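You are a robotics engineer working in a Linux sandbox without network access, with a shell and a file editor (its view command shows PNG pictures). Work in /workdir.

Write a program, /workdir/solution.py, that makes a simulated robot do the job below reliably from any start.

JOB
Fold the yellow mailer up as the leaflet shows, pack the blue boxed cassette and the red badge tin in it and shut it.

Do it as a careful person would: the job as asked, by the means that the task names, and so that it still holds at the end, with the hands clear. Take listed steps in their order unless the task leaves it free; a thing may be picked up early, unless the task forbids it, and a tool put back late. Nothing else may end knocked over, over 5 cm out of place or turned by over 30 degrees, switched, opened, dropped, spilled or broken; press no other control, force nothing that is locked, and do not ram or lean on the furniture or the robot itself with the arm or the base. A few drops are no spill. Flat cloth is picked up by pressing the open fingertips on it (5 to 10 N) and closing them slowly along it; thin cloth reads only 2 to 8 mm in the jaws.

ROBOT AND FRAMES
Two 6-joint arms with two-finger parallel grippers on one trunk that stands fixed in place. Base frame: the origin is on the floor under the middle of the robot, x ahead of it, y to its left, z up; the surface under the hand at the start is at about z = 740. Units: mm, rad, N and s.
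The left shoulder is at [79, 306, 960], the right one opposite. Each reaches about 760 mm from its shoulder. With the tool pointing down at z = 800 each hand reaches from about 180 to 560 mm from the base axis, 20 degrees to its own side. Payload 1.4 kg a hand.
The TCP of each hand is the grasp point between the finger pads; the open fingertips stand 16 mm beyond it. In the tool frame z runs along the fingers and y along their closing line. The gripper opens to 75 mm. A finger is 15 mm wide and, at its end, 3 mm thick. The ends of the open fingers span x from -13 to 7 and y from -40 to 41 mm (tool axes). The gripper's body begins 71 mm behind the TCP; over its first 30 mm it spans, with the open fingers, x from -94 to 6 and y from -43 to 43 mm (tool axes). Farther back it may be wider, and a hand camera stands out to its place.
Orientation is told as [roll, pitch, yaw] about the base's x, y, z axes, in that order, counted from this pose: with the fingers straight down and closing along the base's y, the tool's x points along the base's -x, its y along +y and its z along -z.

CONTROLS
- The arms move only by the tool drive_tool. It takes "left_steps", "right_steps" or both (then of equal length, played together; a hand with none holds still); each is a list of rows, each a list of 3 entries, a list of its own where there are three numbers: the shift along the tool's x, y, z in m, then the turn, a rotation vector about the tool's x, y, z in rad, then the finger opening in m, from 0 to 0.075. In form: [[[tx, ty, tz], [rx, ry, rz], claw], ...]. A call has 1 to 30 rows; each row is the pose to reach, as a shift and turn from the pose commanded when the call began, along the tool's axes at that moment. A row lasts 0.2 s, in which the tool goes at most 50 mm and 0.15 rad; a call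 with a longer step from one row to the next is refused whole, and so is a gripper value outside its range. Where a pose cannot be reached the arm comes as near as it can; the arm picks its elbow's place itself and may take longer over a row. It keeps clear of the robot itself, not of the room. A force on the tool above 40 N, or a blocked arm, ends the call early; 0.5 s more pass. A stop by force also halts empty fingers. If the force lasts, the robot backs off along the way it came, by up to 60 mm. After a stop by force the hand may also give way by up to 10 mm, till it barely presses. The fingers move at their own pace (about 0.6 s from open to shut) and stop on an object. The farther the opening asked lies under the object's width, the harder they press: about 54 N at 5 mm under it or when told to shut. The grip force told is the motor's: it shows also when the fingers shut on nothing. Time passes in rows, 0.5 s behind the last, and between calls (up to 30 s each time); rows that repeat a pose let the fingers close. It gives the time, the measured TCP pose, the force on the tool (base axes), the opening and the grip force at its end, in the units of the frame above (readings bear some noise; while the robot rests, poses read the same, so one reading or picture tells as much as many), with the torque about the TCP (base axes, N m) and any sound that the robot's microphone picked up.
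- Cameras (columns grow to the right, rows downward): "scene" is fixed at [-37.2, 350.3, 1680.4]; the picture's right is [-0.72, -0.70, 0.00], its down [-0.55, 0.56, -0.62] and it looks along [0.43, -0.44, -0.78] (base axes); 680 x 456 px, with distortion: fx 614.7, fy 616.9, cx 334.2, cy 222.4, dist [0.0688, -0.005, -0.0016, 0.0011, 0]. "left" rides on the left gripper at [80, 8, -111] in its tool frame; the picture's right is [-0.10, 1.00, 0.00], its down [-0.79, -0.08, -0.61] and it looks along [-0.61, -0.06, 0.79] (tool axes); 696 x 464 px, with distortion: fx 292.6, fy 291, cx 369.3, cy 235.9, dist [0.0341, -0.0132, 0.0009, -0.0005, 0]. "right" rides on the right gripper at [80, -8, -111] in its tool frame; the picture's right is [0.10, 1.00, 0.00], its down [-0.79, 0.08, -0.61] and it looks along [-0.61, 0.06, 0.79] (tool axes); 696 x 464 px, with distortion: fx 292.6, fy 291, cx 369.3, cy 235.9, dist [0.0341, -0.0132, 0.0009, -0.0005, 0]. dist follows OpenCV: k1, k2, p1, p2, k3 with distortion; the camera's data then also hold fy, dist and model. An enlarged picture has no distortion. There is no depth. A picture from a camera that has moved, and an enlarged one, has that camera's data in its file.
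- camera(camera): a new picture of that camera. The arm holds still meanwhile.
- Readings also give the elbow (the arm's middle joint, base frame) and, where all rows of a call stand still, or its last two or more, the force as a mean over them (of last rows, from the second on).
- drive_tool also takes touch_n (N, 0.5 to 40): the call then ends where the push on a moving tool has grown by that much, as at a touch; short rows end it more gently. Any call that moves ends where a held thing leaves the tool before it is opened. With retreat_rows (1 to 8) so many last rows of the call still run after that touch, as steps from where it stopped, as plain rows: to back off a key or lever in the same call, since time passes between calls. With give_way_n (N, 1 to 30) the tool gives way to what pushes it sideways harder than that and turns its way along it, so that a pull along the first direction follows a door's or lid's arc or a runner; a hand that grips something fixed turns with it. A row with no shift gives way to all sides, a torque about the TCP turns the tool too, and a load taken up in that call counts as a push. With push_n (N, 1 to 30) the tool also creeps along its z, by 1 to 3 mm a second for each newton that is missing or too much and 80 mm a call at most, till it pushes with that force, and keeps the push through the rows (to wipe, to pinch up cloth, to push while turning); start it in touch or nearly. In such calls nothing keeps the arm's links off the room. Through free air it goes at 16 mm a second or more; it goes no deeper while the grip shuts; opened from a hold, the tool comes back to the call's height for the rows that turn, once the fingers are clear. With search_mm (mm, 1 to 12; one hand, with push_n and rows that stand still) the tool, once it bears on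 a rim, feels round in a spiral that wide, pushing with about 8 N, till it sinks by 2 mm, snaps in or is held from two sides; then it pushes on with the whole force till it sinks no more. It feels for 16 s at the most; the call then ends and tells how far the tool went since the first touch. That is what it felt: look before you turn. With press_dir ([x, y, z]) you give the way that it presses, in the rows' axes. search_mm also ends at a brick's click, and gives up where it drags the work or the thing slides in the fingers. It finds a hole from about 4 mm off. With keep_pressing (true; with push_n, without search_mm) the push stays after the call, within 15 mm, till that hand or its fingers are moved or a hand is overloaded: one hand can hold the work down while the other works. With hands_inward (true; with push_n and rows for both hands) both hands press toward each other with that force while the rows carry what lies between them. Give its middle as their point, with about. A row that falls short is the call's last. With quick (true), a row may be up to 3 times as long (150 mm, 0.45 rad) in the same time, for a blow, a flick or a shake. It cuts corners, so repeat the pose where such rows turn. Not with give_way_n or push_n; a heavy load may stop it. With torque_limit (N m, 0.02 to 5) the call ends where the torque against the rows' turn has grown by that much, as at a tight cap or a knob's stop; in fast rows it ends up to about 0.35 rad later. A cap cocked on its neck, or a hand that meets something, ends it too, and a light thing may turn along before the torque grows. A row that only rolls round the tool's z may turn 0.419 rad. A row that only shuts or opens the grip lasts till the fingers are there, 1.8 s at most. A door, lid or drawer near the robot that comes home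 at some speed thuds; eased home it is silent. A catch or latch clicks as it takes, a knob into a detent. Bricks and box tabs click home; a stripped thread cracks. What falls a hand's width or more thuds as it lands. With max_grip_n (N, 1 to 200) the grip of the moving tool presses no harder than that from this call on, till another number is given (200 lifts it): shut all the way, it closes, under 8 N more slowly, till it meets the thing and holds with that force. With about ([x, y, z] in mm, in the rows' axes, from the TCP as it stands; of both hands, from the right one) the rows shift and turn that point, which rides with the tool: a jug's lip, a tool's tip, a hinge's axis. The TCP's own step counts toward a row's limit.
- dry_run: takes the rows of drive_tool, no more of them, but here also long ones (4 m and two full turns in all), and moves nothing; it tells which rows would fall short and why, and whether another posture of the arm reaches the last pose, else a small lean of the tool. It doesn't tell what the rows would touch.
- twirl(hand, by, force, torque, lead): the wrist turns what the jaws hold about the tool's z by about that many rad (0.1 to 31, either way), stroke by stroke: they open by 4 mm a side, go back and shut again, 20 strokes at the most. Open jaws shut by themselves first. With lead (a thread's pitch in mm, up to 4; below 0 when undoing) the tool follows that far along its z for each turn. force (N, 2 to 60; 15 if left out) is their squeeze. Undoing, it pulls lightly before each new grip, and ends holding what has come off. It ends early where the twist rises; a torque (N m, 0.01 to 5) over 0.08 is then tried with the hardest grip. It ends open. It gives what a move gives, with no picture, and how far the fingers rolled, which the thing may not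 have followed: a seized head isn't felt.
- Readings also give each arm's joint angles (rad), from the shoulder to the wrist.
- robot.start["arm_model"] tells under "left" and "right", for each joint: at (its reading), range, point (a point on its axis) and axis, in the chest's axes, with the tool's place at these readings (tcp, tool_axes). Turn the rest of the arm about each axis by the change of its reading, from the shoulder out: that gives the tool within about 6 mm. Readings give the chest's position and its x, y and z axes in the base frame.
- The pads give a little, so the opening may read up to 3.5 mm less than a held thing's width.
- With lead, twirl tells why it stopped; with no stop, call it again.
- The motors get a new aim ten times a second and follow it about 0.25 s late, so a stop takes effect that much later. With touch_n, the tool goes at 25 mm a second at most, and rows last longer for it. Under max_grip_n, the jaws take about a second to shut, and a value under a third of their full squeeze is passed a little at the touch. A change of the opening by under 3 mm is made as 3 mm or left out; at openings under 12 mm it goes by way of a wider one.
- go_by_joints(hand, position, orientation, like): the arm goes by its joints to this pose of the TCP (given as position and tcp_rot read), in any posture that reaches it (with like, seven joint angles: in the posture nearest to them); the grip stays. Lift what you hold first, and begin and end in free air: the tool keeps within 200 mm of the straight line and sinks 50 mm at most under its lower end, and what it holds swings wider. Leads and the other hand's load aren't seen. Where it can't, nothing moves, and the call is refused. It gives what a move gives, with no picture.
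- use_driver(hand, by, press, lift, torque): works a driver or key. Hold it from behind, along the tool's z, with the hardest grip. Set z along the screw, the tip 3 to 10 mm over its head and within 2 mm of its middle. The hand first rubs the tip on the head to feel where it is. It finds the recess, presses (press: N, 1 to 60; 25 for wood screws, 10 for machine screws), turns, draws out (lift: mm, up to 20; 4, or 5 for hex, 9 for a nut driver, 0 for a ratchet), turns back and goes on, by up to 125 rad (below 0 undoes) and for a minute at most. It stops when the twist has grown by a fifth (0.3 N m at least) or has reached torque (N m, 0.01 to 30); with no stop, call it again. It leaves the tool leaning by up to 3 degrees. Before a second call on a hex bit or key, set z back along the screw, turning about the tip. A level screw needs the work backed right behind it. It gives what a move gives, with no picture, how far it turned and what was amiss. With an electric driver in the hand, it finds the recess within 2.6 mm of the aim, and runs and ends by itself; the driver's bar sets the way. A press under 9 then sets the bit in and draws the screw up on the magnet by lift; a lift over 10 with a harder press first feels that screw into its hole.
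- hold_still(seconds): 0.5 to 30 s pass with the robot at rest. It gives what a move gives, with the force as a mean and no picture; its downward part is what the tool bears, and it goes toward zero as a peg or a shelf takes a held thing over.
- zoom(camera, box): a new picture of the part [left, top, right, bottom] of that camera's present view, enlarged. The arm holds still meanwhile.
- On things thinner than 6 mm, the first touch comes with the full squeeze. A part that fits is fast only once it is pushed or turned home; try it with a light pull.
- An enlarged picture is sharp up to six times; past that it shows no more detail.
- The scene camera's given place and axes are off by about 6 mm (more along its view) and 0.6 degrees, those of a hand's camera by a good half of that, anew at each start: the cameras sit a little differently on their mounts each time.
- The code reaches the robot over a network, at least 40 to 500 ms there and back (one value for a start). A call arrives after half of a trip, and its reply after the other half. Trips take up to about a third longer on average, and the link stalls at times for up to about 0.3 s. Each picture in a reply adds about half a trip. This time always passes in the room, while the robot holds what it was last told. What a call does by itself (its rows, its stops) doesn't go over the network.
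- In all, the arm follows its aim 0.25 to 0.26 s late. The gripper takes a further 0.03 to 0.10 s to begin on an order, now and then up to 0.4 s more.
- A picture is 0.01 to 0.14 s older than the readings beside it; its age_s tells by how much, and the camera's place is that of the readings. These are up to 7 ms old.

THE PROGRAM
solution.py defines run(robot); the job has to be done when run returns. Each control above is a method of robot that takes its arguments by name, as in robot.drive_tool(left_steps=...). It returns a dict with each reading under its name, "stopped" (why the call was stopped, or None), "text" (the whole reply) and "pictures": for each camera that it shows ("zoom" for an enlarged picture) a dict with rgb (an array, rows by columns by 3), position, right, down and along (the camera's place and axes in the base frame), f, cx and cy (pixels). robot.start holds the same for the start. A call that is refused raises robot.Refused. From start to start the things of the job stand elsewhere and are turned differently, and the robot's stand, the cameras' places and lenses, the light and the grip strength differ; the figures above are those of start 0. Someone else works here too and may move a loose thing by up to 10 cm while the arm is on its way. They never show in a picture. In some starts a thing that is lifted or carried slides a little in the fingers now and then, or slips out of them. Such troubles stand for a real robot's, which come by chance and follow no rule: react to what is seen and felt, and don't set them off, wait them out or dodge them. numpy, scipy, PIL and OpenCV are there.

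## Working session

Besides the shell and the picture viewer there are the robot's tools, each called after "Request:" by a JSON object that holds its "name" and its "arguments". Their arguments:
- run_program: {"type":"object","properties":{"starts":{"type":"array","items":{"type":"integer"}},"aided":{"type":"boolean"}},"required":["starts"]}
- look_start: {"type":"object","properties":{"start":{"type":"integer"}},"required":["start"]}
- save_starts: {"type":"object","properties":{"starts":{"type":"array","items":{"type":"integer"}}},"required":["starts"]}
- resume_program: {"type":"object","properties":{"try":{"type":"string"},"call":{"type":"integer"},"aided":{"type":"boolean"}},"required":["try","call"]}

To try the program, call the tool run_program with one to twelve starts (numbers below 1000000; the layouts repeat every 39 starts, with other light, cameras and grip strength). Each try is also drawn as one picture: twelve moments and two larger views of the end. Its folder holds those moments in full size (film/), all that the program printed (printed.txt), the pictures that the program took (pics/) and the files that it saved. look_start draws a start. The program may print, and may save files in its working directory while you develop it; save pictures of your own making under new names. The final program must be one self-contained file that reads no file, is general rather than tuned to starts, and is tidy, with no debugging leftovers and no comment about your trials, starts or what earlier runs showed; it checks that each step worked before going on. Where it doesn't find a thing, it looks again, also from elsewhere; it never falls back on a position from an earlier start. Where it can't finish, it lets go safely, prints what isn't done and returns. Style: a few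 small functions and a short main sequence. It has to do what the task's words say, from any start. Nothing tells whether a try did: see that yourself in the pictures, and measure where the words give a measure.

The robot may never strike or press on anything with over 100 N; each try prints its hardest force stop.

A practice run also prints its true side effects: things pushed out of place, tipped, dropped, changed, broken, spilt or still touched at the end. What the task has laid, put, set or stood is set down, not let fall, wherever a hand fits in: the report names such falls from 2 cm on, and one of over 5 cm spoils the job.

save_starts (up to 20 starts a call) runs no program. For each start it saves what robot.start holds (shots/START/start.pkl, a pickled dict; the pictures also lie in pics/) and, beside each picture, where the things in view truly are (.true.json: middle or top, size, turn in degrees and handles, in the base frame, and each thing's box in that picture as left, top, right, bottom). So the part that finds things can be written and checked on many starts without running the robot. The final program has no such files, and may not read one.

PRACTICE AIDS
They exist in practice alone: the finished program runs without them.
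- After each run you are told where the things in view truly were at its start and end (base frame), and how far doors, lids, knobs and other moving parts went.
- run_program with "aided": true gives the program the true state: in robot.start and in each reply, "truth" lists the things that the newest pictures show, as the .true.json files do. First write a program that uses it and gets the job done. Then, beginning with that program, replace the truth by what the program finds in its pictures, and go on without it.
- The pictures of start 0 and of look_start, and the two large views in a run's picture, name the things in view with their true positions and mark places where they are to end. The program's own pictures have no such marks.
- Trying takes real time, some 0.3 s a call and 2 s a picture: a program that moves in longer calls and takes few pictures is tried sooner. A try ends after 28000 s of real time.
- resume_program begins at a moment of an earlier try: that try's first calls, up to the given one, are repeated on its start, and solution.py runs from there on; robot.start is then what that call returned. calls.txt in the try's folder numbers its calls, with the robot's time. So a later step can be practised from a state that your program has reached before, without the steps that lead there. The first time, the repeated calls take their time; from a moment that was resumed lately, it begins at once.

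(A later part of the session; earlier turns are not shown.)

```bash
cd /workdir && cat dev/d_fold.py
```

```text
# ---------------------------------------------------------------- basic handling

REACH_OF_TIP = 4.5
PIVOT = (0, 45, 0)


def polar(radius, angle):
    return radius * np.array([np.cos(np.radians(angle)), np.sin(np.radians(angle))])


def behind(radius, angle):
    """Where a fingertip is, seen along a crease, that holds a panel at this angle."""
    return polar(radius, angle) + polar(REACH_OF_TIP, angle - 90)


def stand_back(rig, *hands, out=180, height=160):
    """Takes hands to where they are out of the way and see the mailer."""
    spot = shift(*rig.world.box()[:3, 3])
    rig.swing(**{h: (pose_at(spot, h, (-40, out, height), lean=30, pitch=height / 4 - 35), 75) for h in hands})


def survey(rig, *cameras, moved=(5, 5, 2), **_):
    rig.world.doubt(np.arange(3), moved)
    return rig.look(*cameras)


def raised(hand, pose, height):
    """A pose above another. The higher it is, the more it leans toward the shoulder: the wrist needs that."""
    tip = carry(pose, (0, 0, TIP))
    axis = np.cross(Z, (60, 300 * SIDE[hand], 0) - tip)
    return shift(z=height) @ turn(unit(axis), height * np.interp(np.linalg.norm(axis), (250, 350), (0, 0.14)), tip) @ pose


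def come_down(rig, hand, pose, opening, height=90):
    """Brings a hand from above to just over a pose."""
    rig.swing(**{hand: (raised(hand, pose, height), opening)})
    rig.move(speed=30, rest=2, **{hand: shift(z=8) @ pose})
    rig.settle(hand, shift(z=8) @ pose)


def bear_down(rig, hand, force, **options):
    """Presses the fingertips on flat card, which also tells their true height."""
    rig.press(hand, force, **options)
    rig.world.touched(hand, rig.joints[hand], rig.gaps[hand], TABLE + 2 * HALF_CARD - force / 20)


def hold_down(rig, hand, pose, opening, force=22, height=90):
    come_down(rig, hand, pose, opening, height)
    bear_down(rig, hand, force, keep_pressing=True)


def let_up(rig, *hands, height=100):
    rig.move(speed=35, rest=1, **{h: raised(h, rig.aim(h), height) for h in hands})
    for hand in hands:
        rig.rebase(hand)


def follow(rig, move, *hands):
    """Takes note of a move of the mailer and looks where it has got to."""
    box = move @ rig.world.box()
    rig.world.doubt(np.arange(3), (12, 12, 6), (*box[:2, 3], rotvec(box)[2]))
    stand_back(rig, *hands)
    survey(rig, *hands)


def touching(hand, point, back=0):
    """The pose with the fingertips at a point, as upright as the reach allows or, to push outward, tilted back."""
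    lean = np.interp(-SIDE[hand] * point[1], (-100, 180), (12 * back, 34))
    pitch = np.interp(point[0], (310, 370, 600), (10 * back, 30 * back, 32))
    return pose_at(shift(*point), hand, (0, 0, 0), lean=lean, pitch=pitch)


def shove(rig, hand, force, points, back=0):
    """Slides pressed fingertips through points, and then eases their sideways pull."""
    aim = carry(rig.aim(hand), (1.5, 0, TIP))
    for point in [*points, points[-1], points[-1]]:
        to_go = (point - rig.tip(hand)) * (1, 1, 0)
        if np.linalg.norm(to_go) > 6:
            aim = np.maximum(aim + to_go, (300, -600, 0))
            rig.press(hand, force, touching(hand, aim, back), rest=1, speed=20)
    rig.press(hand, 6, touching(hand, np.r_[rig.tip(hand)[:2], aim[2]], back), rest=1, keep_pressing=hand == 'left')


def plan_turn(box, pivot, by):
    """Where on the blank's rim the right fingertip turns it farthest about the pivot, and by how much."""
    rim = (EDGE_BEYOND < 0) & (EDGE_OWNER > 0)
    points = carry(box, EDGE_POINTS[rim] + 4 * EDGE_NORMALS[rim]) - HALF_CARD * Z
    radii = np.linalg.norm(points - pivot, axis=1)
    outward = (points - pivot) / radii[:, None]
    ways = np.sign(by) * np.cross(Z, outward)
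    squareness = -np.sum(ways * (EDGE_NORMALS[rim] @ box[:3, :3].T), 1)

    def on_card(ahead, out):
        return panel_at(carry(inv(box), points + ahead * ways + out * outward)) >= 0
    usable = (radii > 110) & (squareness > 0.45)
    for out in (-8, 0, 8):
        usable &= ~on_card(-12, out) & np.any([on_card(ahead, out) for ahead in (8, 16, 24, 32)], 0)
    angles = np.linspace(0, by, 19)
    x, y, _ = np.array([carry(turn(Z, a, pivot), points) for a in angles]).T
    within = (x > max(310, pivot[0] - 90)) & (y < pivot[1] - 55) & (np.hypot(x - 60, y + 300) < 560)
    steps = within.cumprod(1).sum(1) * usable
    best = np.argmax((steps - 1) * (radii + 300 * squareness))
    if steps[best] < 2:
        raise Failed('no edge of the blank can be pushed')
    return points[best], radii[best], angles[steps[best] - 1]


def turn_blank(rig, by):
    """Turns the flat blank about the left fingertips by pushing on its rim with the right ones."""
    pivot = rig.tip('left')
    point, radius, by = plan_turn(rig.world.box(), pivot, by)

    def place(angle, lead):
        return carry(turn(Z, angle + np.sign(by) * np.degrees(lead / radius), pivot), point)
    come_down(rig, 'right', touching('right', place(0, -12), by > 0), 0, 70)
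    rig.press('right', 6)
    rig.world.touched('right', rig.joints['right'], 0, TABLE - 0.3)
    print('turn', by, 'at', carry(inv(rig.world.box()), point))
    shove(rig, 'right', 6, [place(a, 9) for a in np.linspace(0, by, 2 + int(abs(by) / 18))[1:]], by > 0)
    let_up(rig, 'right', height=70)
    return turn(Z, by, pivot)


def drag_blank(rig, by):
    shove(rig, 'left', 10, [rig.tip('left') + by + 5 * unit(by)])
    return shift(*by)


def slide_blank(rig, goal):
    """Brings the flat blank to a place: the left hand drags it and is the pivot about which the right turns it."""
    stand_back(rig, 'right')
    hold_down(rig, 'left', touching('left', carry(rig.world.box(), PIVOT)), 0, 7)
    for _ in range(9):
        now = rig.world.box()
        off, by = carry(goal, PIVOT) - carry(now, PIVOT), rotvec(goal @ inv(now))[2]
        if np.linalg.norm(off) > 18:
            follow(rig, drag_blank(rig, off), 'right')
        elif abs(by) > 7:
            follow(rig, turn_blank(rig, by), 'right')
        else:
            return let_up(rig, 'left')
    raise Failed('the blank does not follow the fingers')


def turn_box(rig, goal):
    """Takes the mailer by its upright front wall to a new place."""
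    now, tilt = rig.world.box(), 90 - rig.world.angle('front')
    out, height = polar(42, 90 - tilt)
    grip = pose_at(now @ turn(Z, 180), 'right', (-35, -54 - out, height), lean=-tilt)
    stand_back(rig, 'left', out=350)
    come_down(rig, 'right', grip, 40, 200)
    rig.move(rest=6, max_grip_n=30, right=(grip, 0))
    by, middle = rotvec(goal @ inv(now))[2], now[:3, 3]
    moves = [shift(*(goal[:3, 3] - middle) * part + 2 * Z) @ turn(Z, by * part, middle) for part in np.linspace(0, 1, 7)]
    rig.move(speed=15, rest=1, right=[m @ grip for m in moves] + [goal @ inv(now) @ grip])
    rig.move(rest=3, right=(rig.aim('right'), 40))
    rig.move(right=raised('right', rig.aim('right'), 100))
    rig.world.doubt(2 + NAMES.index('front'), 2)
    follow(rig, goal @ inv(now), *HANDS)


def pinch_up(rig, name, ahead, roll=50):
    """Gives a flat flap a first bend: one fingertip presses inside its crease, the other lifts its edge."""
    hand, world = 'right', rig.world
    _, crease, axis, outline = PANELS[name]
    outward = np.cross(Z, axis)
    width = (outline @ outward[:2]).max() - crease @ outward

    def pinch(angle, opening):
        spot = rig.spot()
        inside = carry(inv(spot) @ world.box(), crease - 8 * outward)[1] * SIDE[hand]
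        return pose_at(spot, hand, (ahead, inside, HALF_CARD), lean=-np.sign(inside) * angle,
                       finger=-np.sign(inside) * opening / 2)
    rig.swing(**{hand: (raised(hand, pinch(-2.4, 75), 60), 75)})
    survey(rig, hand, moved=(2, 2, 0.5))
    come_down(rig, hand, pinch(-2.4, 75), 75, 25)
    lag = rig.aim(hand) @ inv(pinch(-2.4, 75))
    rig.press(hand, 20, rest=8)
    rig.move(rest=8, max_grip_n=14, **{hand: (lag @ pinch(-2.4, width + 8), width - 12)})
    rig.press(hand, 20, [lag @ pinch(a, width + 8) for a in (-1.8, -1.2, -0.6, 0, 0.5, 1, 2, 3, 5, 8)], rest=0)
    rig.press(hand, 20, [lag @ pinch(a, width + 6) for a in np.linspace(14, roll, 7)], rest=0)
    rig.move(rest=3, **{hand: (shift(z=10) @ lag @ pinch(roll, 75), 75)})
    rig.move(**{hand: [shift(z=45) @ lag @ pinch(roll / 2, 75), raised(hand, lag @ pinch(0, 75), 80)]})
    rig.rebase(hand)
    world.expect(name, max(20, world.angle(name)), 10)
    survey(rig, hand)


def lift_flap(rig, name, ahead):
    for _ in range(4):
        pinch_up(rig, name, ahead)
        if rig.world.angle(name) > 18:
            return
    raise Failed(f'the {name} flap does not come up')


# ---------------------------------------------------------------- front and back walls

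def bend_wall(rig, name, hand, angle):
    """Pushes the front or the back wall over to an angle while the other hand holds the base down."""
    world, holder = rig.world, OTHER[hand]
    stand_back(rig, *HANDS, height=160 if name == 'back' else 240)
    if name == 'back':
        hold_down(rig, holder, pose_at(rig.spot(), holder, (-30, 18, 0), lean=25), 0, 18)
    else:
        come_down(rig, holder, pose_at(rig.spot(), holder, (-30, -12, 30)), 0, 210)
        rig.move(rest=1, **{holder: pose_at(rig.spot(), holder, (-30, 15, 8))})
        bear_down(rig, holder, 18, keep_pressing=True)
    survey(rig, hand, moved=(8, 8, 2))
    spot, now = rig.spot(), world.angle(name)

    def tip(place):
        return pose_at(spot, hand, (-30, 54 + place[0], place[1]), lean=50)

    def push(*places, speed=14):
        rig.move(speed=speed, rest=1, **{hand: [tip(p) for p in places]})

    def begin_at(place):
        rig.swing(**{hand: (raised(hand, tip(np.add(place, (20, 0))), 50), 0)})
        rig.move(**{hand: tip(place)})
        rig.settle(hand, tip(place))
    if name == 'front':
        begin_at((72, 11) if now < 45 else behind(50, now - 25))
        push((50, 11) if now < 45 else behind(50, now), behind(48, max(now, 40)))
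    else:
        begin_at((235, 9))
        if now < 20:
            arc = [polar(r, a) for r, a in ((178, 32), (176, 50), (173, 70), (170, 95))]
            push((205, 9), (198, 45), (172, 50), *arc)
            push(*arc[::-1], (200, 70), (200, 14), speed=30)
        push((100, 14), behind(50, 35), behind(50, 60))
    push(*[behind(50, a) for a in np.linspace(80, angle, 6)])
    rig.settle(hand, tip(behind(50, angle)), gain=1)
    rig.wait(20)
    watch(rig, 'bent', hand)
    push(*[behind(50, a) for a in np.linspace(angle, 65, 6)[1:]], (90, 50), speed=20)
    world.expect(name, 0.67 * angle - 12, 6)
    for side in (1, -1):
        world.expect((name + ' ear', side), -15, 12)
    if name == 'back':
        world.expect('lid', -12, 10)
        world.doubt(2 + NAMES.index('tuck'), 8)
    else:
        rig.move(**{holder: pose_at(spot, holder, (-30, -12, 40))})
    let_up(rig, holder, height=100 if name == 'back' else 200)
    stand_back(rig, *HANDS, height=240)
    survey(rig, *HANDS)


def set_crease(rig, name, bend, angle, wanted):
    """Bends a crease further and further till it stays within the wanted angles by itself."""
    for _ in range(4):
        bend(angle)
        rest = rig.world.angle(name)
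        if rest > wanted[0]:
            return
        if rest > 45:
            angle = min(angle + (np.mean(wanted) - rest) / 0.7, 175)
    raise Failed(f'the {name} does not stay up')


# ---------------------------------------------------------------- ears and side walls

EAR = [3, 22, 50, 70, 135]
MAILER_SIDE = {'left': -1, 'right': 1}


def hold_base(rig, hand):
    hold_down(rig, hand, pose_at(rig.spot(), hand, (-20, 8, 0), lean=25, pitch=15), 0, 18, 100)


def release_base(rig, hand):
    let_up(rig, hand, height=100)
    rig.move(speed=40, **{hand: shift(y=130 * SIDE[hand]) @ rig.aim(hand)})
    stand_back(rig, hand)


def bend_ear(rig, hand, wall, angle):
    """Turns an ear in to an angle with the closed fingers."""
    spot, end = rig.spot(), 1 if wall == 'back' else -1
    name = (wall + ' ear', MAILER_SIDE[hand])

    def tip(radius, turned, height=20):
        out, inward = behind(radius, turned)
        swung = np.interp(turned, EAR[3:], (0, 1)) * (end > 0)
        return pose_at(spot, hand, (end * (56 - inward), 80 + out, height), lean=47 - EAR[0] * swung,
                       pitch=EAR[1] * (end > 0) * (1 - swung), yaw=-EAR[2] * swung)
    first = rig.world.angle(name) - 35
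    rig.swing(**{hand: (shift(y=SIDE[hand] * 70) @ tip(45, first, 70), 0)})
    rig.move(**{hand: tip(45, first, 11)})
    rig.move(speed=12, rest=1, **{hand: [tip(np.interp(a, (20, 70), (42, 38)), a, np.interp(a, (20, 70), (11, 20)))
                                         for a in np.linspace(first + 20, angle, 9)]})
    rig.settle(hand, tip(38, angle), gain=1)
    rig.wait(12)
    watch(rig, 'bent', hand)
    rig.move(speed=14, **{hand: [tip(34, 135, 24), tip(30, 110, 32), tip(30, 85, 40), tip(30, 60, 48),
                                 shift(y=SIDE[hand] * 60) @ tip(45, 50, 80)]})
    rig.world.expect(name, 0.63 * angle - 10, 12)
    rig.world.doubt(2 + NAMES.index(wall), 3)
    stand_back(rig, hand)
    survey(rig, hand, moved=(3, 3, 2))


def hold_ears(rig, hand):
    """Nips the ears of one side and slides down them, which draws the back and the front wall upright."""
    starts = [pose_at(rig.spot(), hand, (ahead, 80, height), pitch=22) for ahead, height in ((18, 22), (-14, 18), (0, 14))]
    come_down(rig, hand, shift(z=-8) @ starts[0], 60, 110)
    lag = rig.aim(hand) @ inv(starts[0])
    for k, start in enumerate(starts):
        if k:
            rig.move(rest=2, **{hand: (rig.aim(hand), 24)})
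            rig.move(speed=12, rest=1, **{hand: lag @ start})
        rig.move(rest=7, max_grip_n=15, **{hand: (lag @ start, 0)})
        watch(rig, 'nipped', hand)
        rig.move(speed=4, rest=2, **{hand: shift(z=TABLE - 4 - carry(start, (0, 0, TIP))[2]) @ lag @ start})
        watch(rig, 'slid', hand)
    rig.press(hand, 15, keep_pressing=True)
    for name in ('front', 'back', ('front ear', MAILER_SIDE[hand]), ('back ear', MAILER_SIDE[hand])):
        rig.world.expect(name, 91, 3)
    survey(rig, OTHER[hand], moved=(5, 5, 2))


# The inner fingertip's distance from the middle and its height; the hand's lean, pitch and opening.
LIFT = [(220, 9, 45, 8, 0), (176, 9, 50, 8, 0), (166, 30, 48, 8, 0), (146, 53, 45, 15, 0), (122, 70, 45, 22, 38),
        (90, 78, 45, 25, 38), (57, 72, 45, 25, 39)]
ROLL = [(52, 58, 35, 25, 40), (49, 45, 25, 25, 40), (52, 29, 15, 25, 34), (59, 17, 7, 25, 26), (67, 14, 2, 25, 18),
        (75, 14, 0, 25, 10)]


def roll_side(rig, hand, loosen=False):
    """Lifts a side strip and rolls it over the ears: the inner finger folds, the outer one backs the wall."""
    spot, side, holder = rig.spot(), MAILER_SIDE[hand], OTHER[hand]
    lift, roll = ([(pose_at(spot, hand, (-2, out, height), lean=lean, pitch=pitch, finger=-opening / 2), opening)
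                   for out, height, lean, pitch, opening in rows] for rows in (LIFT, ROLL))
    rig.swing(**{hand: (raised(hand, lift[0][0], 80), 0)})
    rig.move(**{hand: lift[0]})
    rig.settle(hand, lift[0][0])
    rig.move(speed=10, **{hand: lift[1:4]})
    watch(rig, 'lifted', hand)
    rig.move(speed=8, rest=1, **{hand: lift[4:]})
    watch(rig, 'up', hand)
    if loosen:
        rig.press(holder, 15, (rig.aim(holder), 16), rest=4, keep_pressing=True)
    rig.move(speed=6, rest=1, max_grip_n=25, **{hand: roll[:4]})
    watch(rig, 'over', hand)
    rig.move(speed=6, rest=7, **{hand: roll[4:] + [(roll[-1][0], 0)]})
    watch(rig, 'squeezed', hand)
    if rig.gaps[hand] > 11:
        rig.move(rest=6, max_grip_n=50, **{hand: (roll[-1][0], 0)})
        watch(rig, 'squeezed', hand)
    wall = rig.tip(hand)
    rig.move(rest=3, **{hand: (rig.aim(hand), 30)})
    watch(rig, 'open', hand)
    top = shift(*wall[:2], TABLE + 66) @ frame(spot[:3, :3]) @ pose_at(np.eye(4), hand, (0, 0, 0), pitch=25)
    rig.move(rest=3, **{hand: [shift(z=22) @ top, (shift(z=22) @ top, 0)]})
    rig.move(rest=1, **{hand: shift(z=6) @ top})
    rig.settle(hand, shift(z=6) @ top, within=1.5)
    rig.press(hand, 20, rest=10)
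    watch(rig, 'pressed', hand)
    let_up(rig, hand, height=50)
    for name in ('outer', 'top', 'inner', 'front ear', 'back ear'):
        rig.world.expect((name, side), 90, 2)
    for name in ('front', 'back'):
        rig.world.expect(name, 88, 2)
    stand_back(rig, hand)
    survey(rig, hand, moved=(4, 4, 2))


def hold_wall(rig, hand):
    """Holds the box by a finished side wall."""
    pose = pose_at(rig.spot(), hand, (-22, 80, 22), pitch=32)
    come_down(rig, hand, pose, 32, 75)
    rig.move(rest=6, max_grip_n=40, **{hand: (rig.aim(hand), 0)})
    rig.press(hand, 10, keep_pressing=True)
    survey(rig, OTHER[hand], moved=(4, 4, 2))


def release_wall(rig, hand):
    rig.move(rest=3, **{hand: (rig.aim(hand), 32)})
    let_up(rig, hand, height=75)
    stand_back(rig, hand)


def lying(x, y, yaw):
    return shift(x, y, TABLE + HALF_CARD) @ turn(Z, yaw)


def prepare(rig, ahead, limit):
    middle = min(-110, limit - 375)
    slide_blank(rig, lying(ahead - 45, middle, -90))
    stand_back(rig, 'left', out=400)
    for side in (1, -1):
        lift_flap(rig, ('inner', side), 0)
    slide_blank(rig, lying(ahead, middle + 45, 180))
    stand_back(rig, 'left', out=300)
    lift_flap(rig, 'front', -35)
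    lift_flap(rig, 'tuck', -10)


def raise_walls(rig):
    for name, hand in (('back', 'right'), ('front', 'left')):
        set_crease(rig, name, lambda angle: bend_wall(rig, name, hand, angle), 152, (80, 90))


def fold_ears(rig, hand):
    for wall in ('front', 'back'):
        set_crease(rig, (wall + ' ear', MAILER_SIDE[hand]), lambda angle: bend_ear(rig, hand, wall, angle), 155, (55, 90))


def fold_sides(rig):
    hold_base(rig, 'right')
    fold_ears(rig, 'left')
    release_base(rig, 'right')
    hold_base(rig, 'left')
    fold_ears(rig, 'right')
    release_base(rig, 'left')
    roll_sides(rig)


def roll_sides(rig):
    hold_ears(rig, 'left')
    roll_side(rig, 'right', True)
    let_up(rig, 'left', height=100)
    stand_back(rig, 'left')
    hold_wall(rig, 'right')
    roll_side(rig, 'left')
    release_wall(rig, 'right')
```

Request:
{"name": "resume_program", "arguments": {"try": "037_start1", "call": 304, "aided": true}}

```text
start 1: the program ran to its end; ended at 720 s after 90 calls; force stops 0; side effects: none; picture: runs/043_start1/film.png
truly, at the start (base frame, mm): yellow mailer middle [380.0, -99.0, 741.0], turned -87.0 degrees; blue boxed cassette middle [346.0, 243.0, 783.0], turned -89.0 degrees; yellow mailer inside top [384.0, -98.0, 743.0], turned -87.0 degrees; red badge tin middle [313.0, -359.0, 749.0], turned 164.0 degrees; yellow mailer left front ear middle [290.0, 0.0, 741.0], turned to -0.0 degrees (shut 90.0, open 0.0); yellow mailer left wall top middle [371.0, 49.0, 741.0], turned to 0.0 degrees (shut 90.0, open 0.0); yellow mailer left inner wall middle [369.0, 82.0, 741.0], turned to 0.0 degrees (shut 90.0, open 0.0); yellow mailer left outer wall middle [373.0, 15.0, 741.0], turned to -0.0 degrees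 (shut 90.0, open 0.0); yellow mailer right front ear middle [303.0, -207.0, 741.0], turned to -0.0 degrees (shut 90.0, open 0.0); yellow mailer right outer wall middle [387.0, -213.0, 741.0], turned to -0.0 degrees (shut 90.0, open 0.0); yellow mailer right wall top middle [389.0, -246.0, 741.0], turned to 0.0 degrees (shut 90.0, open 0.0); yellow mailer front wall middle [296.0, -104.0, 741.0], turned to 0.0 degrees (shut 90.0, open 0.0); yellow mailer right inner wall middle [391.0, -280.0, 741.0], turned to 0.0 degrees (shut 90.0, open 0.0); yellow mailer left back ear middle [456.0, 10.0, 741.0], turned to 0.0 degrees (shut 90.0, open 0.0); yellow mailer right back ear middle [469.0, -197.0, 741.0], turned to 0.0 degrees (shut 90.0, open 0.0); cassette stand middle [346.0, 243.0, 750.0], turned -89.0 degrees
truly, at the end (base frame, mm): yellow mailer middle [427.0, -115.0, 741.0], turned -98.0 degrees; blue boxed cassette middle [347.0, 220.0, 783.0], turned -88.0 degrees; yellow mailer inside top [431.0, -115.0, 743.0], turned -98.0 degrees; red badge tin middle [313.0, -442.0, 749.0], turned 163.0 degrees; yellow mailer right inner wall middle [407.0, -263.0, 787.0], turned to 61.1 degrees (shut 90.0, open 0.0); yellow mailer left inner wall middle [446.0, 27.0, 786.0], turned to 43.7 degrees (shut 90.0, open 0.0); yellow mailer right lid wing middle [504.0, -220.0, 846.0], turned to 1.2 degrees (shut 90.0, open 0.0); yellow mailer left front ear middle [397.0, -29.0, 777.0], turned to 89.1 degrees (shut 90.0, open 0.0); yellow mailer right wall top middle [407.0, -259.0, 755.0], turned to 16.0 degrees (shut 90.0, open 0.0); yellow mailer left wall top middle [446.0, 30.0, 754.0], turned to 46.6 degrees (shut 90.0, open 0.0); yellow mailer right front ear middle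 [373.0, -196.0, 776.0], turned to 70.5 degrees (shut 90.0, open 0.0); yellow mailer right outer wall middle [412.0, -227.0, 748.0], turned to 11.6 degrees (shut 90.0, open 0.0); yellow mailer right back ear middle [450.0, -202.0, 774.0], turned to 80.7 degrees (shut 90.0, open 0.0); yellow mailer left outer wall middle [442.0, -2.0, 746.0], turned to 8.8 degrees (shut 90.0, open 0.0); yellow mailer left lid wing middle [530.0, -33.0, 846.0], turned to 0.1 degrees (shut 90.0, open 0.0); yellow mailer left back ear middle [472.0, -38.0, 774.0], turned to 86.2 degrees (shut 90.0, open 0.0)
truly, parts that move: yellow mailer left front ear turns from 90 (shut) to 0 (open) degrees: -0 at the start, -0 to 93.6 on the way, 89.1 at the end; yellow mailer left wall top turns from 90 (shut) to 0 (open) degrees: 0 at the start, -0.5 to 89.6 on the way, 46.6 at the end; yellow mailer left inner wall turns from 90 (shut) to 0 (open) degrees: 0 at the start, 0 to 86.7 on the way, 43.7 at the end; yellow mailer left outer wall turns from 90 (shut) to 0 (open) degrees: -0 at the start, -2.8 to 23.7 on the way, 8.8 at the end; yellow mailer right front ear turns from 90 (shut) to 0 (open) degrees: -0 at the start, -0 to 92.9 on the way, 70.5 at the end; yellow mailer right outer wall turns from 90 (shut) to 0 (open) degrees: -0 at the start, -0.1 to 90.5 on the way, 11.6 at the end; yellow mailer right wall top turns from 90 (shut) to 0 (open) degrees: 0 at the start, 0 to 72.7 on the way, 16 at the end; yellow mailer front wall turns from 90 (shut) to 0 (open) degrees: 0 at the start, 0 to 92.7 on the way, 71.1 at the end
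```

```bash
cd /workdir && cat runs/043_start1/log.txt | cut -c1-420
```

```text
resumed ('037_start1', 304) 0.5957878756115953
[311] nipped l tips [17. 78. 22. 17. 81. 22.] aim-pose [-0.  1.  1.] F [ 5. -7. -0.] gap 2.6 front=88 back=66 lid=-25 front earR=85 back earR=85 innerR=23 front earL=93 back earL=89 innerL=24 [([387.0, -173.0, 742.0], -91.0, 0)]
[313] slid l tips [16. 78.  9. 16. 81.  9.] aim-pose [  1.   1. -14.] F [-2.  2. 20.] gap 2.9 front=90 back=78 lid=-25 front earR=85 back earR=85 innerR=23 front earL=94 back earL=90 innerL=24 [([389.0, -173.0, 741.0], -91.0, 0)]
[317] nipped l tips [-13.  79.  18. -13.  82.  18.] aim-pose [-2.  1.  1.] F [-1.  1.  2.] gap 2.6 front=88 back=78 lid=-25 front earR=85 back earR=85 innerR=23 front earL=91 back earL=86 innerL=24 [([385.0, -169.0, 742.0], -90.0, 0)]
[319] slid l tips [-11.  80.   9. -11.  83.   9.] aim-pose [ -4.  -1. -14.] F [-2.  1. 22.] gap 2.6 front=93 back=76 lid=-25 front earR=85 back earR=85 innerR=23 front earL=91 back earL=86 innerL=24 [([385.0, -169.0, 741.0], -90.0, 0)]
[323] nipped l tips [-0. 78. 17. -0. 81. 17.] aim-pose [-0.  1. -2.] F [-5.  8.  1.] gap 2.6 front=88 back=76 lid=-25 front earR=85 back earR=85 innerR=23 front earL=90 back earL=90 innerL=24 [([386.0, -171.0, 742.0], -91.0, 0)]
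[325] slid l tips [-0. 79.  5. -0. 82.  5.] aim-pose [ -1.   1. -10.] F [-1. -3. 17.] gap 2.6 front=92 back=85 lid=-25 front earR=85 back earR=85 innerR=23 front earL=90 back earL=90 innerL=24 [([386.0, -172.0, 742.0], -91.0, 0)]
[327] fit1 r found [258 343] box [ 378.7 -165.7  -90.1] err [-7.3  6.3  0.9] tilt 0 front 93/92 back 84/85 lid -24/-25 front earR 84/85 back earR 84/85 innerR 23/23 front earL 91/90 back earL 91/90 innerL 24/24
[332] lifted r tips [  -5. -150.   50.   -5. -150.   50.] aim-pose [3. 4. 3.] F [ 3. -7. -2.] gap 0.0 front=92 back=85 front earR=86 back earR=85 outerR=26 topR=10 innerR=43 front earL=90 back earL=90 innerL=24 [([387.0, -172.0, 742.0], -91.0, 0)]
[334] up r tips [ -2. -85.  45.  -2. -58.  72.] aim-pose [-0.  1. -1.] F [ 1. -4.  3.] gap 38.1 front=92 back=85 front earR=92 back earR=91 outerR=90 topR=39 innerR=44 front earL=90 back earL=90 innerL=24 [([389.0, -171.0, 741.0], -90.0, 0)]
[337] over r tips [  2. -84.  17.   2. -58.  20.] aim-pose [-4. -1. -3.] F [-3. -2.  4.] gap 25.6 front=89 back=85 front earR=89 back earR=89 outerR=88 topR=73 innerR=89 front earL=90 back earL=86 innerL=24 [([389.0, -171.0, 741.0], -90.0, 0)]
[339] squeezed r tips [  2. -83.  16.   2. -74.  16.] aim-pose [-4. -1. -2.] F [-4. -0.  3.] gap 8.6 front=89 back=85 front earR=90 back earR=90 outerR=90 topR=70 innerR=111 front earL=90 back earL=86 innerL=24 [([389.0, -171.0, 741.0], -90.0, 0)]
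[341] open r tips [  3. -93.  16.   2. -63.  17.] aim-pose [-4. -2. -3.] F [-1.  0.  0.] gap 29.8 front=89 back=85 front earR=89 back earR=89 outerR=89 topR=65 innerR=102 front earL=90 back earL=86 innerL=24 [([389.0, -171.0, 741.0], -90.0, 0)]
[345] pressed r tips [  1. -77.  65.   1. -77.  65.] aim-pose [ 1. -1.  6.] F [-7.  2. 26.] gap 0.0 front=88 back=86 front earR=86 back earR=91 outerR=38 topR=45 innerR=79 front earL=90 back earL=86 innerL=24 [([389.0, -171.0, 741.0], -90.0, 0)]
[349] fit3 r found 0 box [ 378.7 -165.7  -90.1] err [-10.3   5.3  -0.1] tilt 0 front 88/88 back 88/86 lid -24/-25 front earR 90/85! topR 90/38! innerR 90/62! front earL 91/90 back earL 91/86! innerL 24/24
   [357] drive_tool: stopped in row 1 (right hand): the held thing left the tool; the commanded pose is now the measured one | 
[360] fit5 l found 0 box [ 378.7 -165.7  -90.1] err [-21.3 -50.7   1.9] tilt 31 OVERRIDE front 88/71! front earR 85/70! back earR 90/81! outerR 90/31! topR 38/11! innerR 62/79! front earL 91/88 back earL 86/86 outerL 0/-3 innerL 24/23
[367] lifted l tips [  2. 169.  32.   2. 171.  31.] aim-pose [ -4. -24.  22.] F [5. 7. 1.] gap 2.2 front=71 front earR=70 back earR=81 topR=6 innerR=86 front earL=88 back earL=86 outerL=3 topL=6 innerL=40 [([439.0, -117.0, 747.0], -96.0, 4)]
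[369] up l tips [ 30.  89.  48.  32. 120.  25.] aim-pose [-33. -34.  21.] F [-3. 19.  9.] gap 38.7 back=82 front earR=70 back earR=81 innerR=98 front earL=88 back earL=86 outerL=24 topL=3 innerL=28 [([433.0, -138.0, 744.0], -96.0, 3)]
[371] over l tips [ 38.  96.  11.  37. 123.  12.] aim-pose [-39. -38.   4.] F [-5. 15.  7.] gap 26.9 back=82 front earR=70 back earR=81 innerR=99 front earL=88 back earL=86 outerL=7 topL=57 innerL=34 [([433.0, -142.0, 742.0], -98.0, 0)]
[373] squeezed l tips [ 36. 118.  12.  36. 122.  12.] aim-pose [-38. -40.   2.] F [-2. 12.  4.] gap 3.8 front=71 back=82 front earR=70 innerR=99 front earL=88 back earL=86 outerL=3 topL=79 innerL=19 [([432.0, -141.0, 742.0], -97.0, 0)]
[375] open l tips [ 35.  95.   9.  34. 125.  13.] aim-pose [-37. -30.   3.] F [-5. 11.  4.] gap 30.4 back=82 front earR=70 back earR=81 innerR=99 front earL=89 back earL=86 outerL=2 topL=67 innerL=33 [([431.0, -140.0, 742.0], -97.0, 0)]
   [381] drive_tool: stopped in row 10 (left hand): the held thing left the tool; the commanded pose is now the measured one | 
[383] pressed l tips [ 13. 100.  16.  13. 100.  16.] aim-pose [-6.  9. 55.] F [-1.  0.  4.] gap 0.0 front=71 back=82 front earR=70 back earR=81 innerR=94 front earL=89 back earL=89 topL=90 innerL=87 [([424.0, -118.0, 742.0], -93.0, 0)]
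[387] fit7 l found 0 box [ 400. -115.  -92.] err [-24.   3.   1.] tilt 0 OVERRIDE front 88/71! back 88/82! front earR 70/70 back earR 81/81 outerR 31/-0! topR 11/0! innerR 79/94! front earL 90/89 topL 90/47! innerL 90/44!
[393] fit9 lr found 0 box [ 424. -118.  -93.] err [-3. -3.  5.] tilt 0 front earR 70/70 back earR 81/81 outerR -0/12! topR 0/16! innerR 94/61! front earL 90/89 back earL 90/86 outerL 90/9! topL 47/47 innerL 44/44
```

View /workdir/runs/043_start1/film.png

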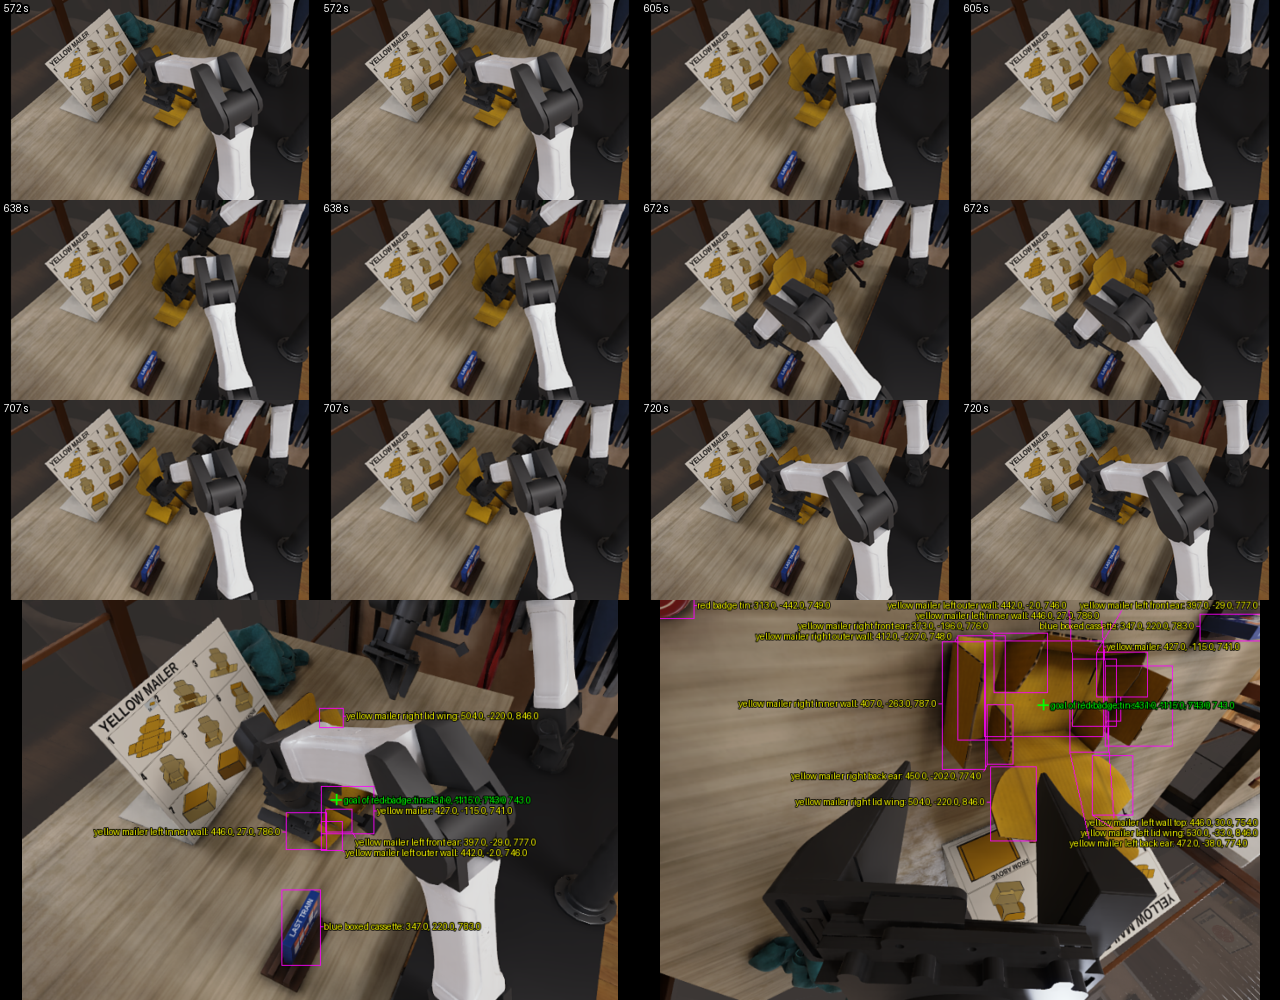

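```bash
cd /workdir && for r in 038 039 040 041 042; do echo == $r; cat runs/${r}_start1/log.txt | sed 's/ front earL.*//' | cut -c1-250 | tail -n 16; done
```

```text
== 038
resumed ('037_start1', 304) 0.5957878756115953
[309] nipped l tips [18. 80. 21. 18. 83. 21.] aim-pose [ 1. -3.  2.] F [-5.  7.  3.] gap 2.6 front=88 back=66 lid=-25 front earR=85 back earR=85 innerR=23
[311] slid l tips [17. 80.  4. 17. 83.  4.] aim-pose [ 1. -2. -9.] F [-1. -2. 22.] gap 2.9 front=88 back=87 lid=-25 front earR=85 back earR=85
[315] nipped l tips [-16.  84.  13. -16.  86.  13.] aim-pose [ 2. -6.  6.] F [ 2. -4.  0.] gap 2.6 front=88 back=85 lid=-25 front earR=85 innerR=23
[317] slid l tips [-14.  85.   4. -14.  87.   4.] aim-pose [ 1. -7. -9.] F [-6.  8. 22.] gap 2.6 front=92 back=85 lid=-25 front earR=85 innerR=23
[321] nipped l tips [ 1. 82. 13.  1. 85. 13.] aim-pose [-0. -5.  2.] F [-4.  4.  2.] gap 2.6 front=88 back=84 lid=-25 front earR=85 innerR=23
[323] slid l tips [-0. 82.  5. -0. 84.  5.] aim-pose [ 1. -4. -9.] F [-3.  1. 22.] gap 2.6 front=93 back=90 lid=-25 front earR=85 innerR=23
[325] fit1 r found [258 347] box [ 379.1 -165.3  -92.4] err [-7.9  6.7  1.6] tilt 0 front 93/93 back 90/90 lid -24/-25 front earR 84/85 innerR 23/23
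[330] lifted r tips [  -8. -150.   49.   -8. -150.   49.] aim-pose [3. 4. 4.] F [ 2. -6. -3.] gap 0.0 front=92 back=90 front earR=86 back earR=85 outerR=24 topR=12 innerR=48
[332] up r tips [ -3. -86.  44.  -3. -59.  71.] aim-pose [-2.  1. -1.] F [ 1. -2.  3.] gap 38.4 front=92 back=90 back earR=90 outerR=90 topR=50 innerR=32
   [333] drive_tool: stopped in row 11 (right hand): the held thing left the tool; the commanded pose is now the measured one | 
[335] over r tips [  1. -81.  33.   0. -57.  40.] aim-pose [-6. -3. -3.] F [ 1.  0. -4.] gap 25.6 front=91 back=90 front earR=90 back earR=90 outerR=90 topR=65 innerR=85
[337] down r tips [  1. -81.  31.   0. -72.  31.] aim-pose [-5. -4. -3.] F [-6. -0.  7.] gap 9.6 front=91 back=90 front earR=90 back earR=90 outerR=90 topR=68 innerR=112
[339] squeezed r tips [  1. -82.  31.   1. -73.  31.] aim-pose [-6. -3. -3.] F [-5. -1.  6.] gap 8.6 front=91 back=90 front earR=90 back earR=90 outerR=90 topR=68 innerR=112
[341] pressed r tips [ -1. -82.  28.  -1. -73.  28.] aim-pose [-4. -2. -6.] F [-8. -0. 27.] gap 8.6 front=91 back=90 front earR=90 back earR=90 outerR=90 topR=68 innerR=112
[345] fit3 r found 0 box [ 379.1 -165.3  -92.4] err [-13.9   2.7  -0.4] tilt 0 front 93/91 back 90/90 lid -24/-25 front earR 90/88 topR 90/39! innerR 90/65!
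== 039
resumed ('038_start1', 339) 0.4694224054214085
[341] loose r tips [ -2. -84.  40.  -2. -68.  40.] aim-pose [-3. -4. -6.] F [ 1.  3. -5.] gap 15.7 front=91 back=90 front earR=90 back earR=89 outerR=89 topR=61 innerR=106
[343] light r tips [ -2. -82.  40.  -2. -73.  40.] aim-pose [-3. -3. -6.] F [ 2.  1. -0.] gap 8.6 front=91 back=90 front earR=90 back earR=90 outerR=90 topR=62 innerR=118
[345] slid r tips [ -2. -83.  26.  -2. -74.  26.] aim-pose [ -3.  -2. -12.] F [-7.  2. 28.] gap 9.0 front=91 back=90 front earR=90 back earR=90 outerR=90 topR=63 innerR=117
[347] pitched r tips [ 14. -83.  17.  14. -74.  17.] aim-pose [14. -1. -1.] F [-10.   2.  17.] gap 8.6 front=91 back=90 front earR=90 back earR=90 outerR=90 topR=64 innerR=116
[349] lower r tips [ 23. -83.   8.  23. -74.   8.] aim-pose [ 5. -1. -6.] F [-12.  -0.  24.] gap 9.0 front=91 back=90 front earR=90 back earR=90 outerR=90 topR=65 innerR=115
   [350] drive_tool: stopped in row 5 (right hand): the force on the tool passed its limit at 42 N (the readings are from after the stop); the commanded pose is now the measured one | 
FAILED stopped in row 5 (right hand): the force on the tool passed its limit at 42 N (the readings are from after the stop); the commanded pose is now the measured one
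== 040
resumed ('038_start1', 332) 0.6024525986206353
[334] step r tips [ -1. -85.  49.  -1. -67.  84.] aim-pose [ -1.  10. -20.] F [-3.  1.  4.] gap 38.4 front=92 front earR=89 back earR=89 outerR=87 topR=29 innerR=26
[336] step r tips [  2. -81.  47.   1. -59.  78.] aim-pose [ -3.   5. -26.] F [ 2. -7. -1.] gap 38.4 front=92 front earR=90 back earR=90 outerR=90 topR=37 innerR=29
[338] step r tips [  4. -79.  43.   4. -56.  66.] aim-pose [ -6.   1. -28.] F [-1. -9.  4.] gap 33.0 front=92 front earR=90 back earR=90 outerR=90 topR=58 innerR=40
   [339] drive_tool: stopped in row 4 (right hand): the held thing left the tool; the commanded pose is now the measured one | 
== 041
resumed ('038_start1', 332) 0.6024525986206353
[334] holder open r tips [ -3. -86.  44.  -3. -59.  71.] aim-pose [-2.  1. -1.] F [ 1. -2.  2.] gap 38.4 front=92 back=90 front earR=90 back earR=90 outerR=90 topR=50 innerR=33
[336] step r tips [ -1. -81.  38.  -2. -50.  60.] aim-pose [-1. -1. -2.] F [-2. -3.  2.] gap 38.4 front=92 back=90 front earR=90 back earR=90 outerR=90 topR=63 innerR=46
[338] step r tips [  2. -81.  30.   1. -46.  47.] aim-pose [-3. -1. -2.] F [-2. -2.  0.] gap 38.4 front=91 back=90 front earR=90 back earR=90 outerR=90 topR=67 innerR=61
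[340] step r tips [  2. -81.  25.   1. -49.  34.] aim-pose [-4. -2. -3.] F [-1. -2.  1.] gap 33.0 front=89 back=88 front earR=89 back earR=89 outerR=89 topR=79 innerR=67
[342] step r tips [  2. -81.  19.   2. -57.  23.] aim-pose [-4. -2. -3.] F [-4. -2.  4.] gap 24.6 front=88 back=88 front earR=89 back earR=89 outerR=89 topR=90 innerR=71
[344] step r tips [  2. -81.  18.   2. -59.  20.] aim-pose [-4. -4. -5.] F [-8. -3. 19.] gap 21.4 front=88 back=88 front earR=89 back earR=89 outerR=89 topR=90 innerR=74
[346] step r tips [  2. -81.  16.   1. -60.  17.] aim-pose [-3. -6. -6.] F [-11.  -3.  28.] gap 21.4 front=88 back=88 front earR=90 back earR=90 outerR=90 topR=88 innerR=76
[348] step r tips [  5. -82.  12.   5. -66.  12.] aim-pose [-7. -4. -5.] F [-7. -3. 16.] gap 15.4 front=88 back=88 front earR=90 back earR=90 outerR=90 topR=70 innerR=105
[350] open r tips [  5. -92.  12.   5. -62.  12.] aim-pose [-7. -1. -5.] F [ 0. -0. -1.] gap 29.8 front=88 back=88 front earR=90 back earR=90 outerR=90 topR=75 innerR=104
== 042
resumed ('041_start1', 350) 0.46420662867905715
[352] squeezed r tips [  5. -81.  12.   5. -72.  12.] aim-pose [-7. -2. -5.] F [-1. -1.  0.] gap 8.6 front=88 back=88 front earR=90 back earR=90 outerR=90 topR=76 innerR=105
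[354] open r tips [  6. -91.  12.   5. -61.  12.] aim-pose [-7. -2. -5.] F [-1. -1. -1.] gap 29.4 front=88 back=88 front earR=90 back earR=90 outerR=90 topR=76 innerR=104
   [357] drive_tool: None | heard: click, click
[358] pressed r tips [ -3. -78.  65.  -3. -78.  65.] aim-pose [1. 1. 5.] F [-4. -0. 12.] gap 0.0 front=88 back=88 front earR=90 back earR=90 outerR=90 topR=85 innerR=94
[360] pressed r tips [ -4. -78.  62.  -4. -78.  62.] aim-pose [2. 1. 8.] F [-8. -0. 26.] gap 0.0 front=88 back=88 front earR=90 back earR=90 outerR=90 topR=89 innerR=91
[363] up r tips [  1. -77. 116.   1. -77. 116.] aim-pose [1. 0. 0.] F [ 2. -0. -0.] gap 0.0 front=88 back=88 front earR=90 back earR=90 outerR=90 topR=88 innerR=92
[366] up r tips [ -28. -220.  140.  -29. -154.  175.] aim-pose [-4.  5.  3.] F [-5.  4. -0.] gap 74.6 front=88 back=88 lid=-25 front earR=90 topR=88 innerR=92
```

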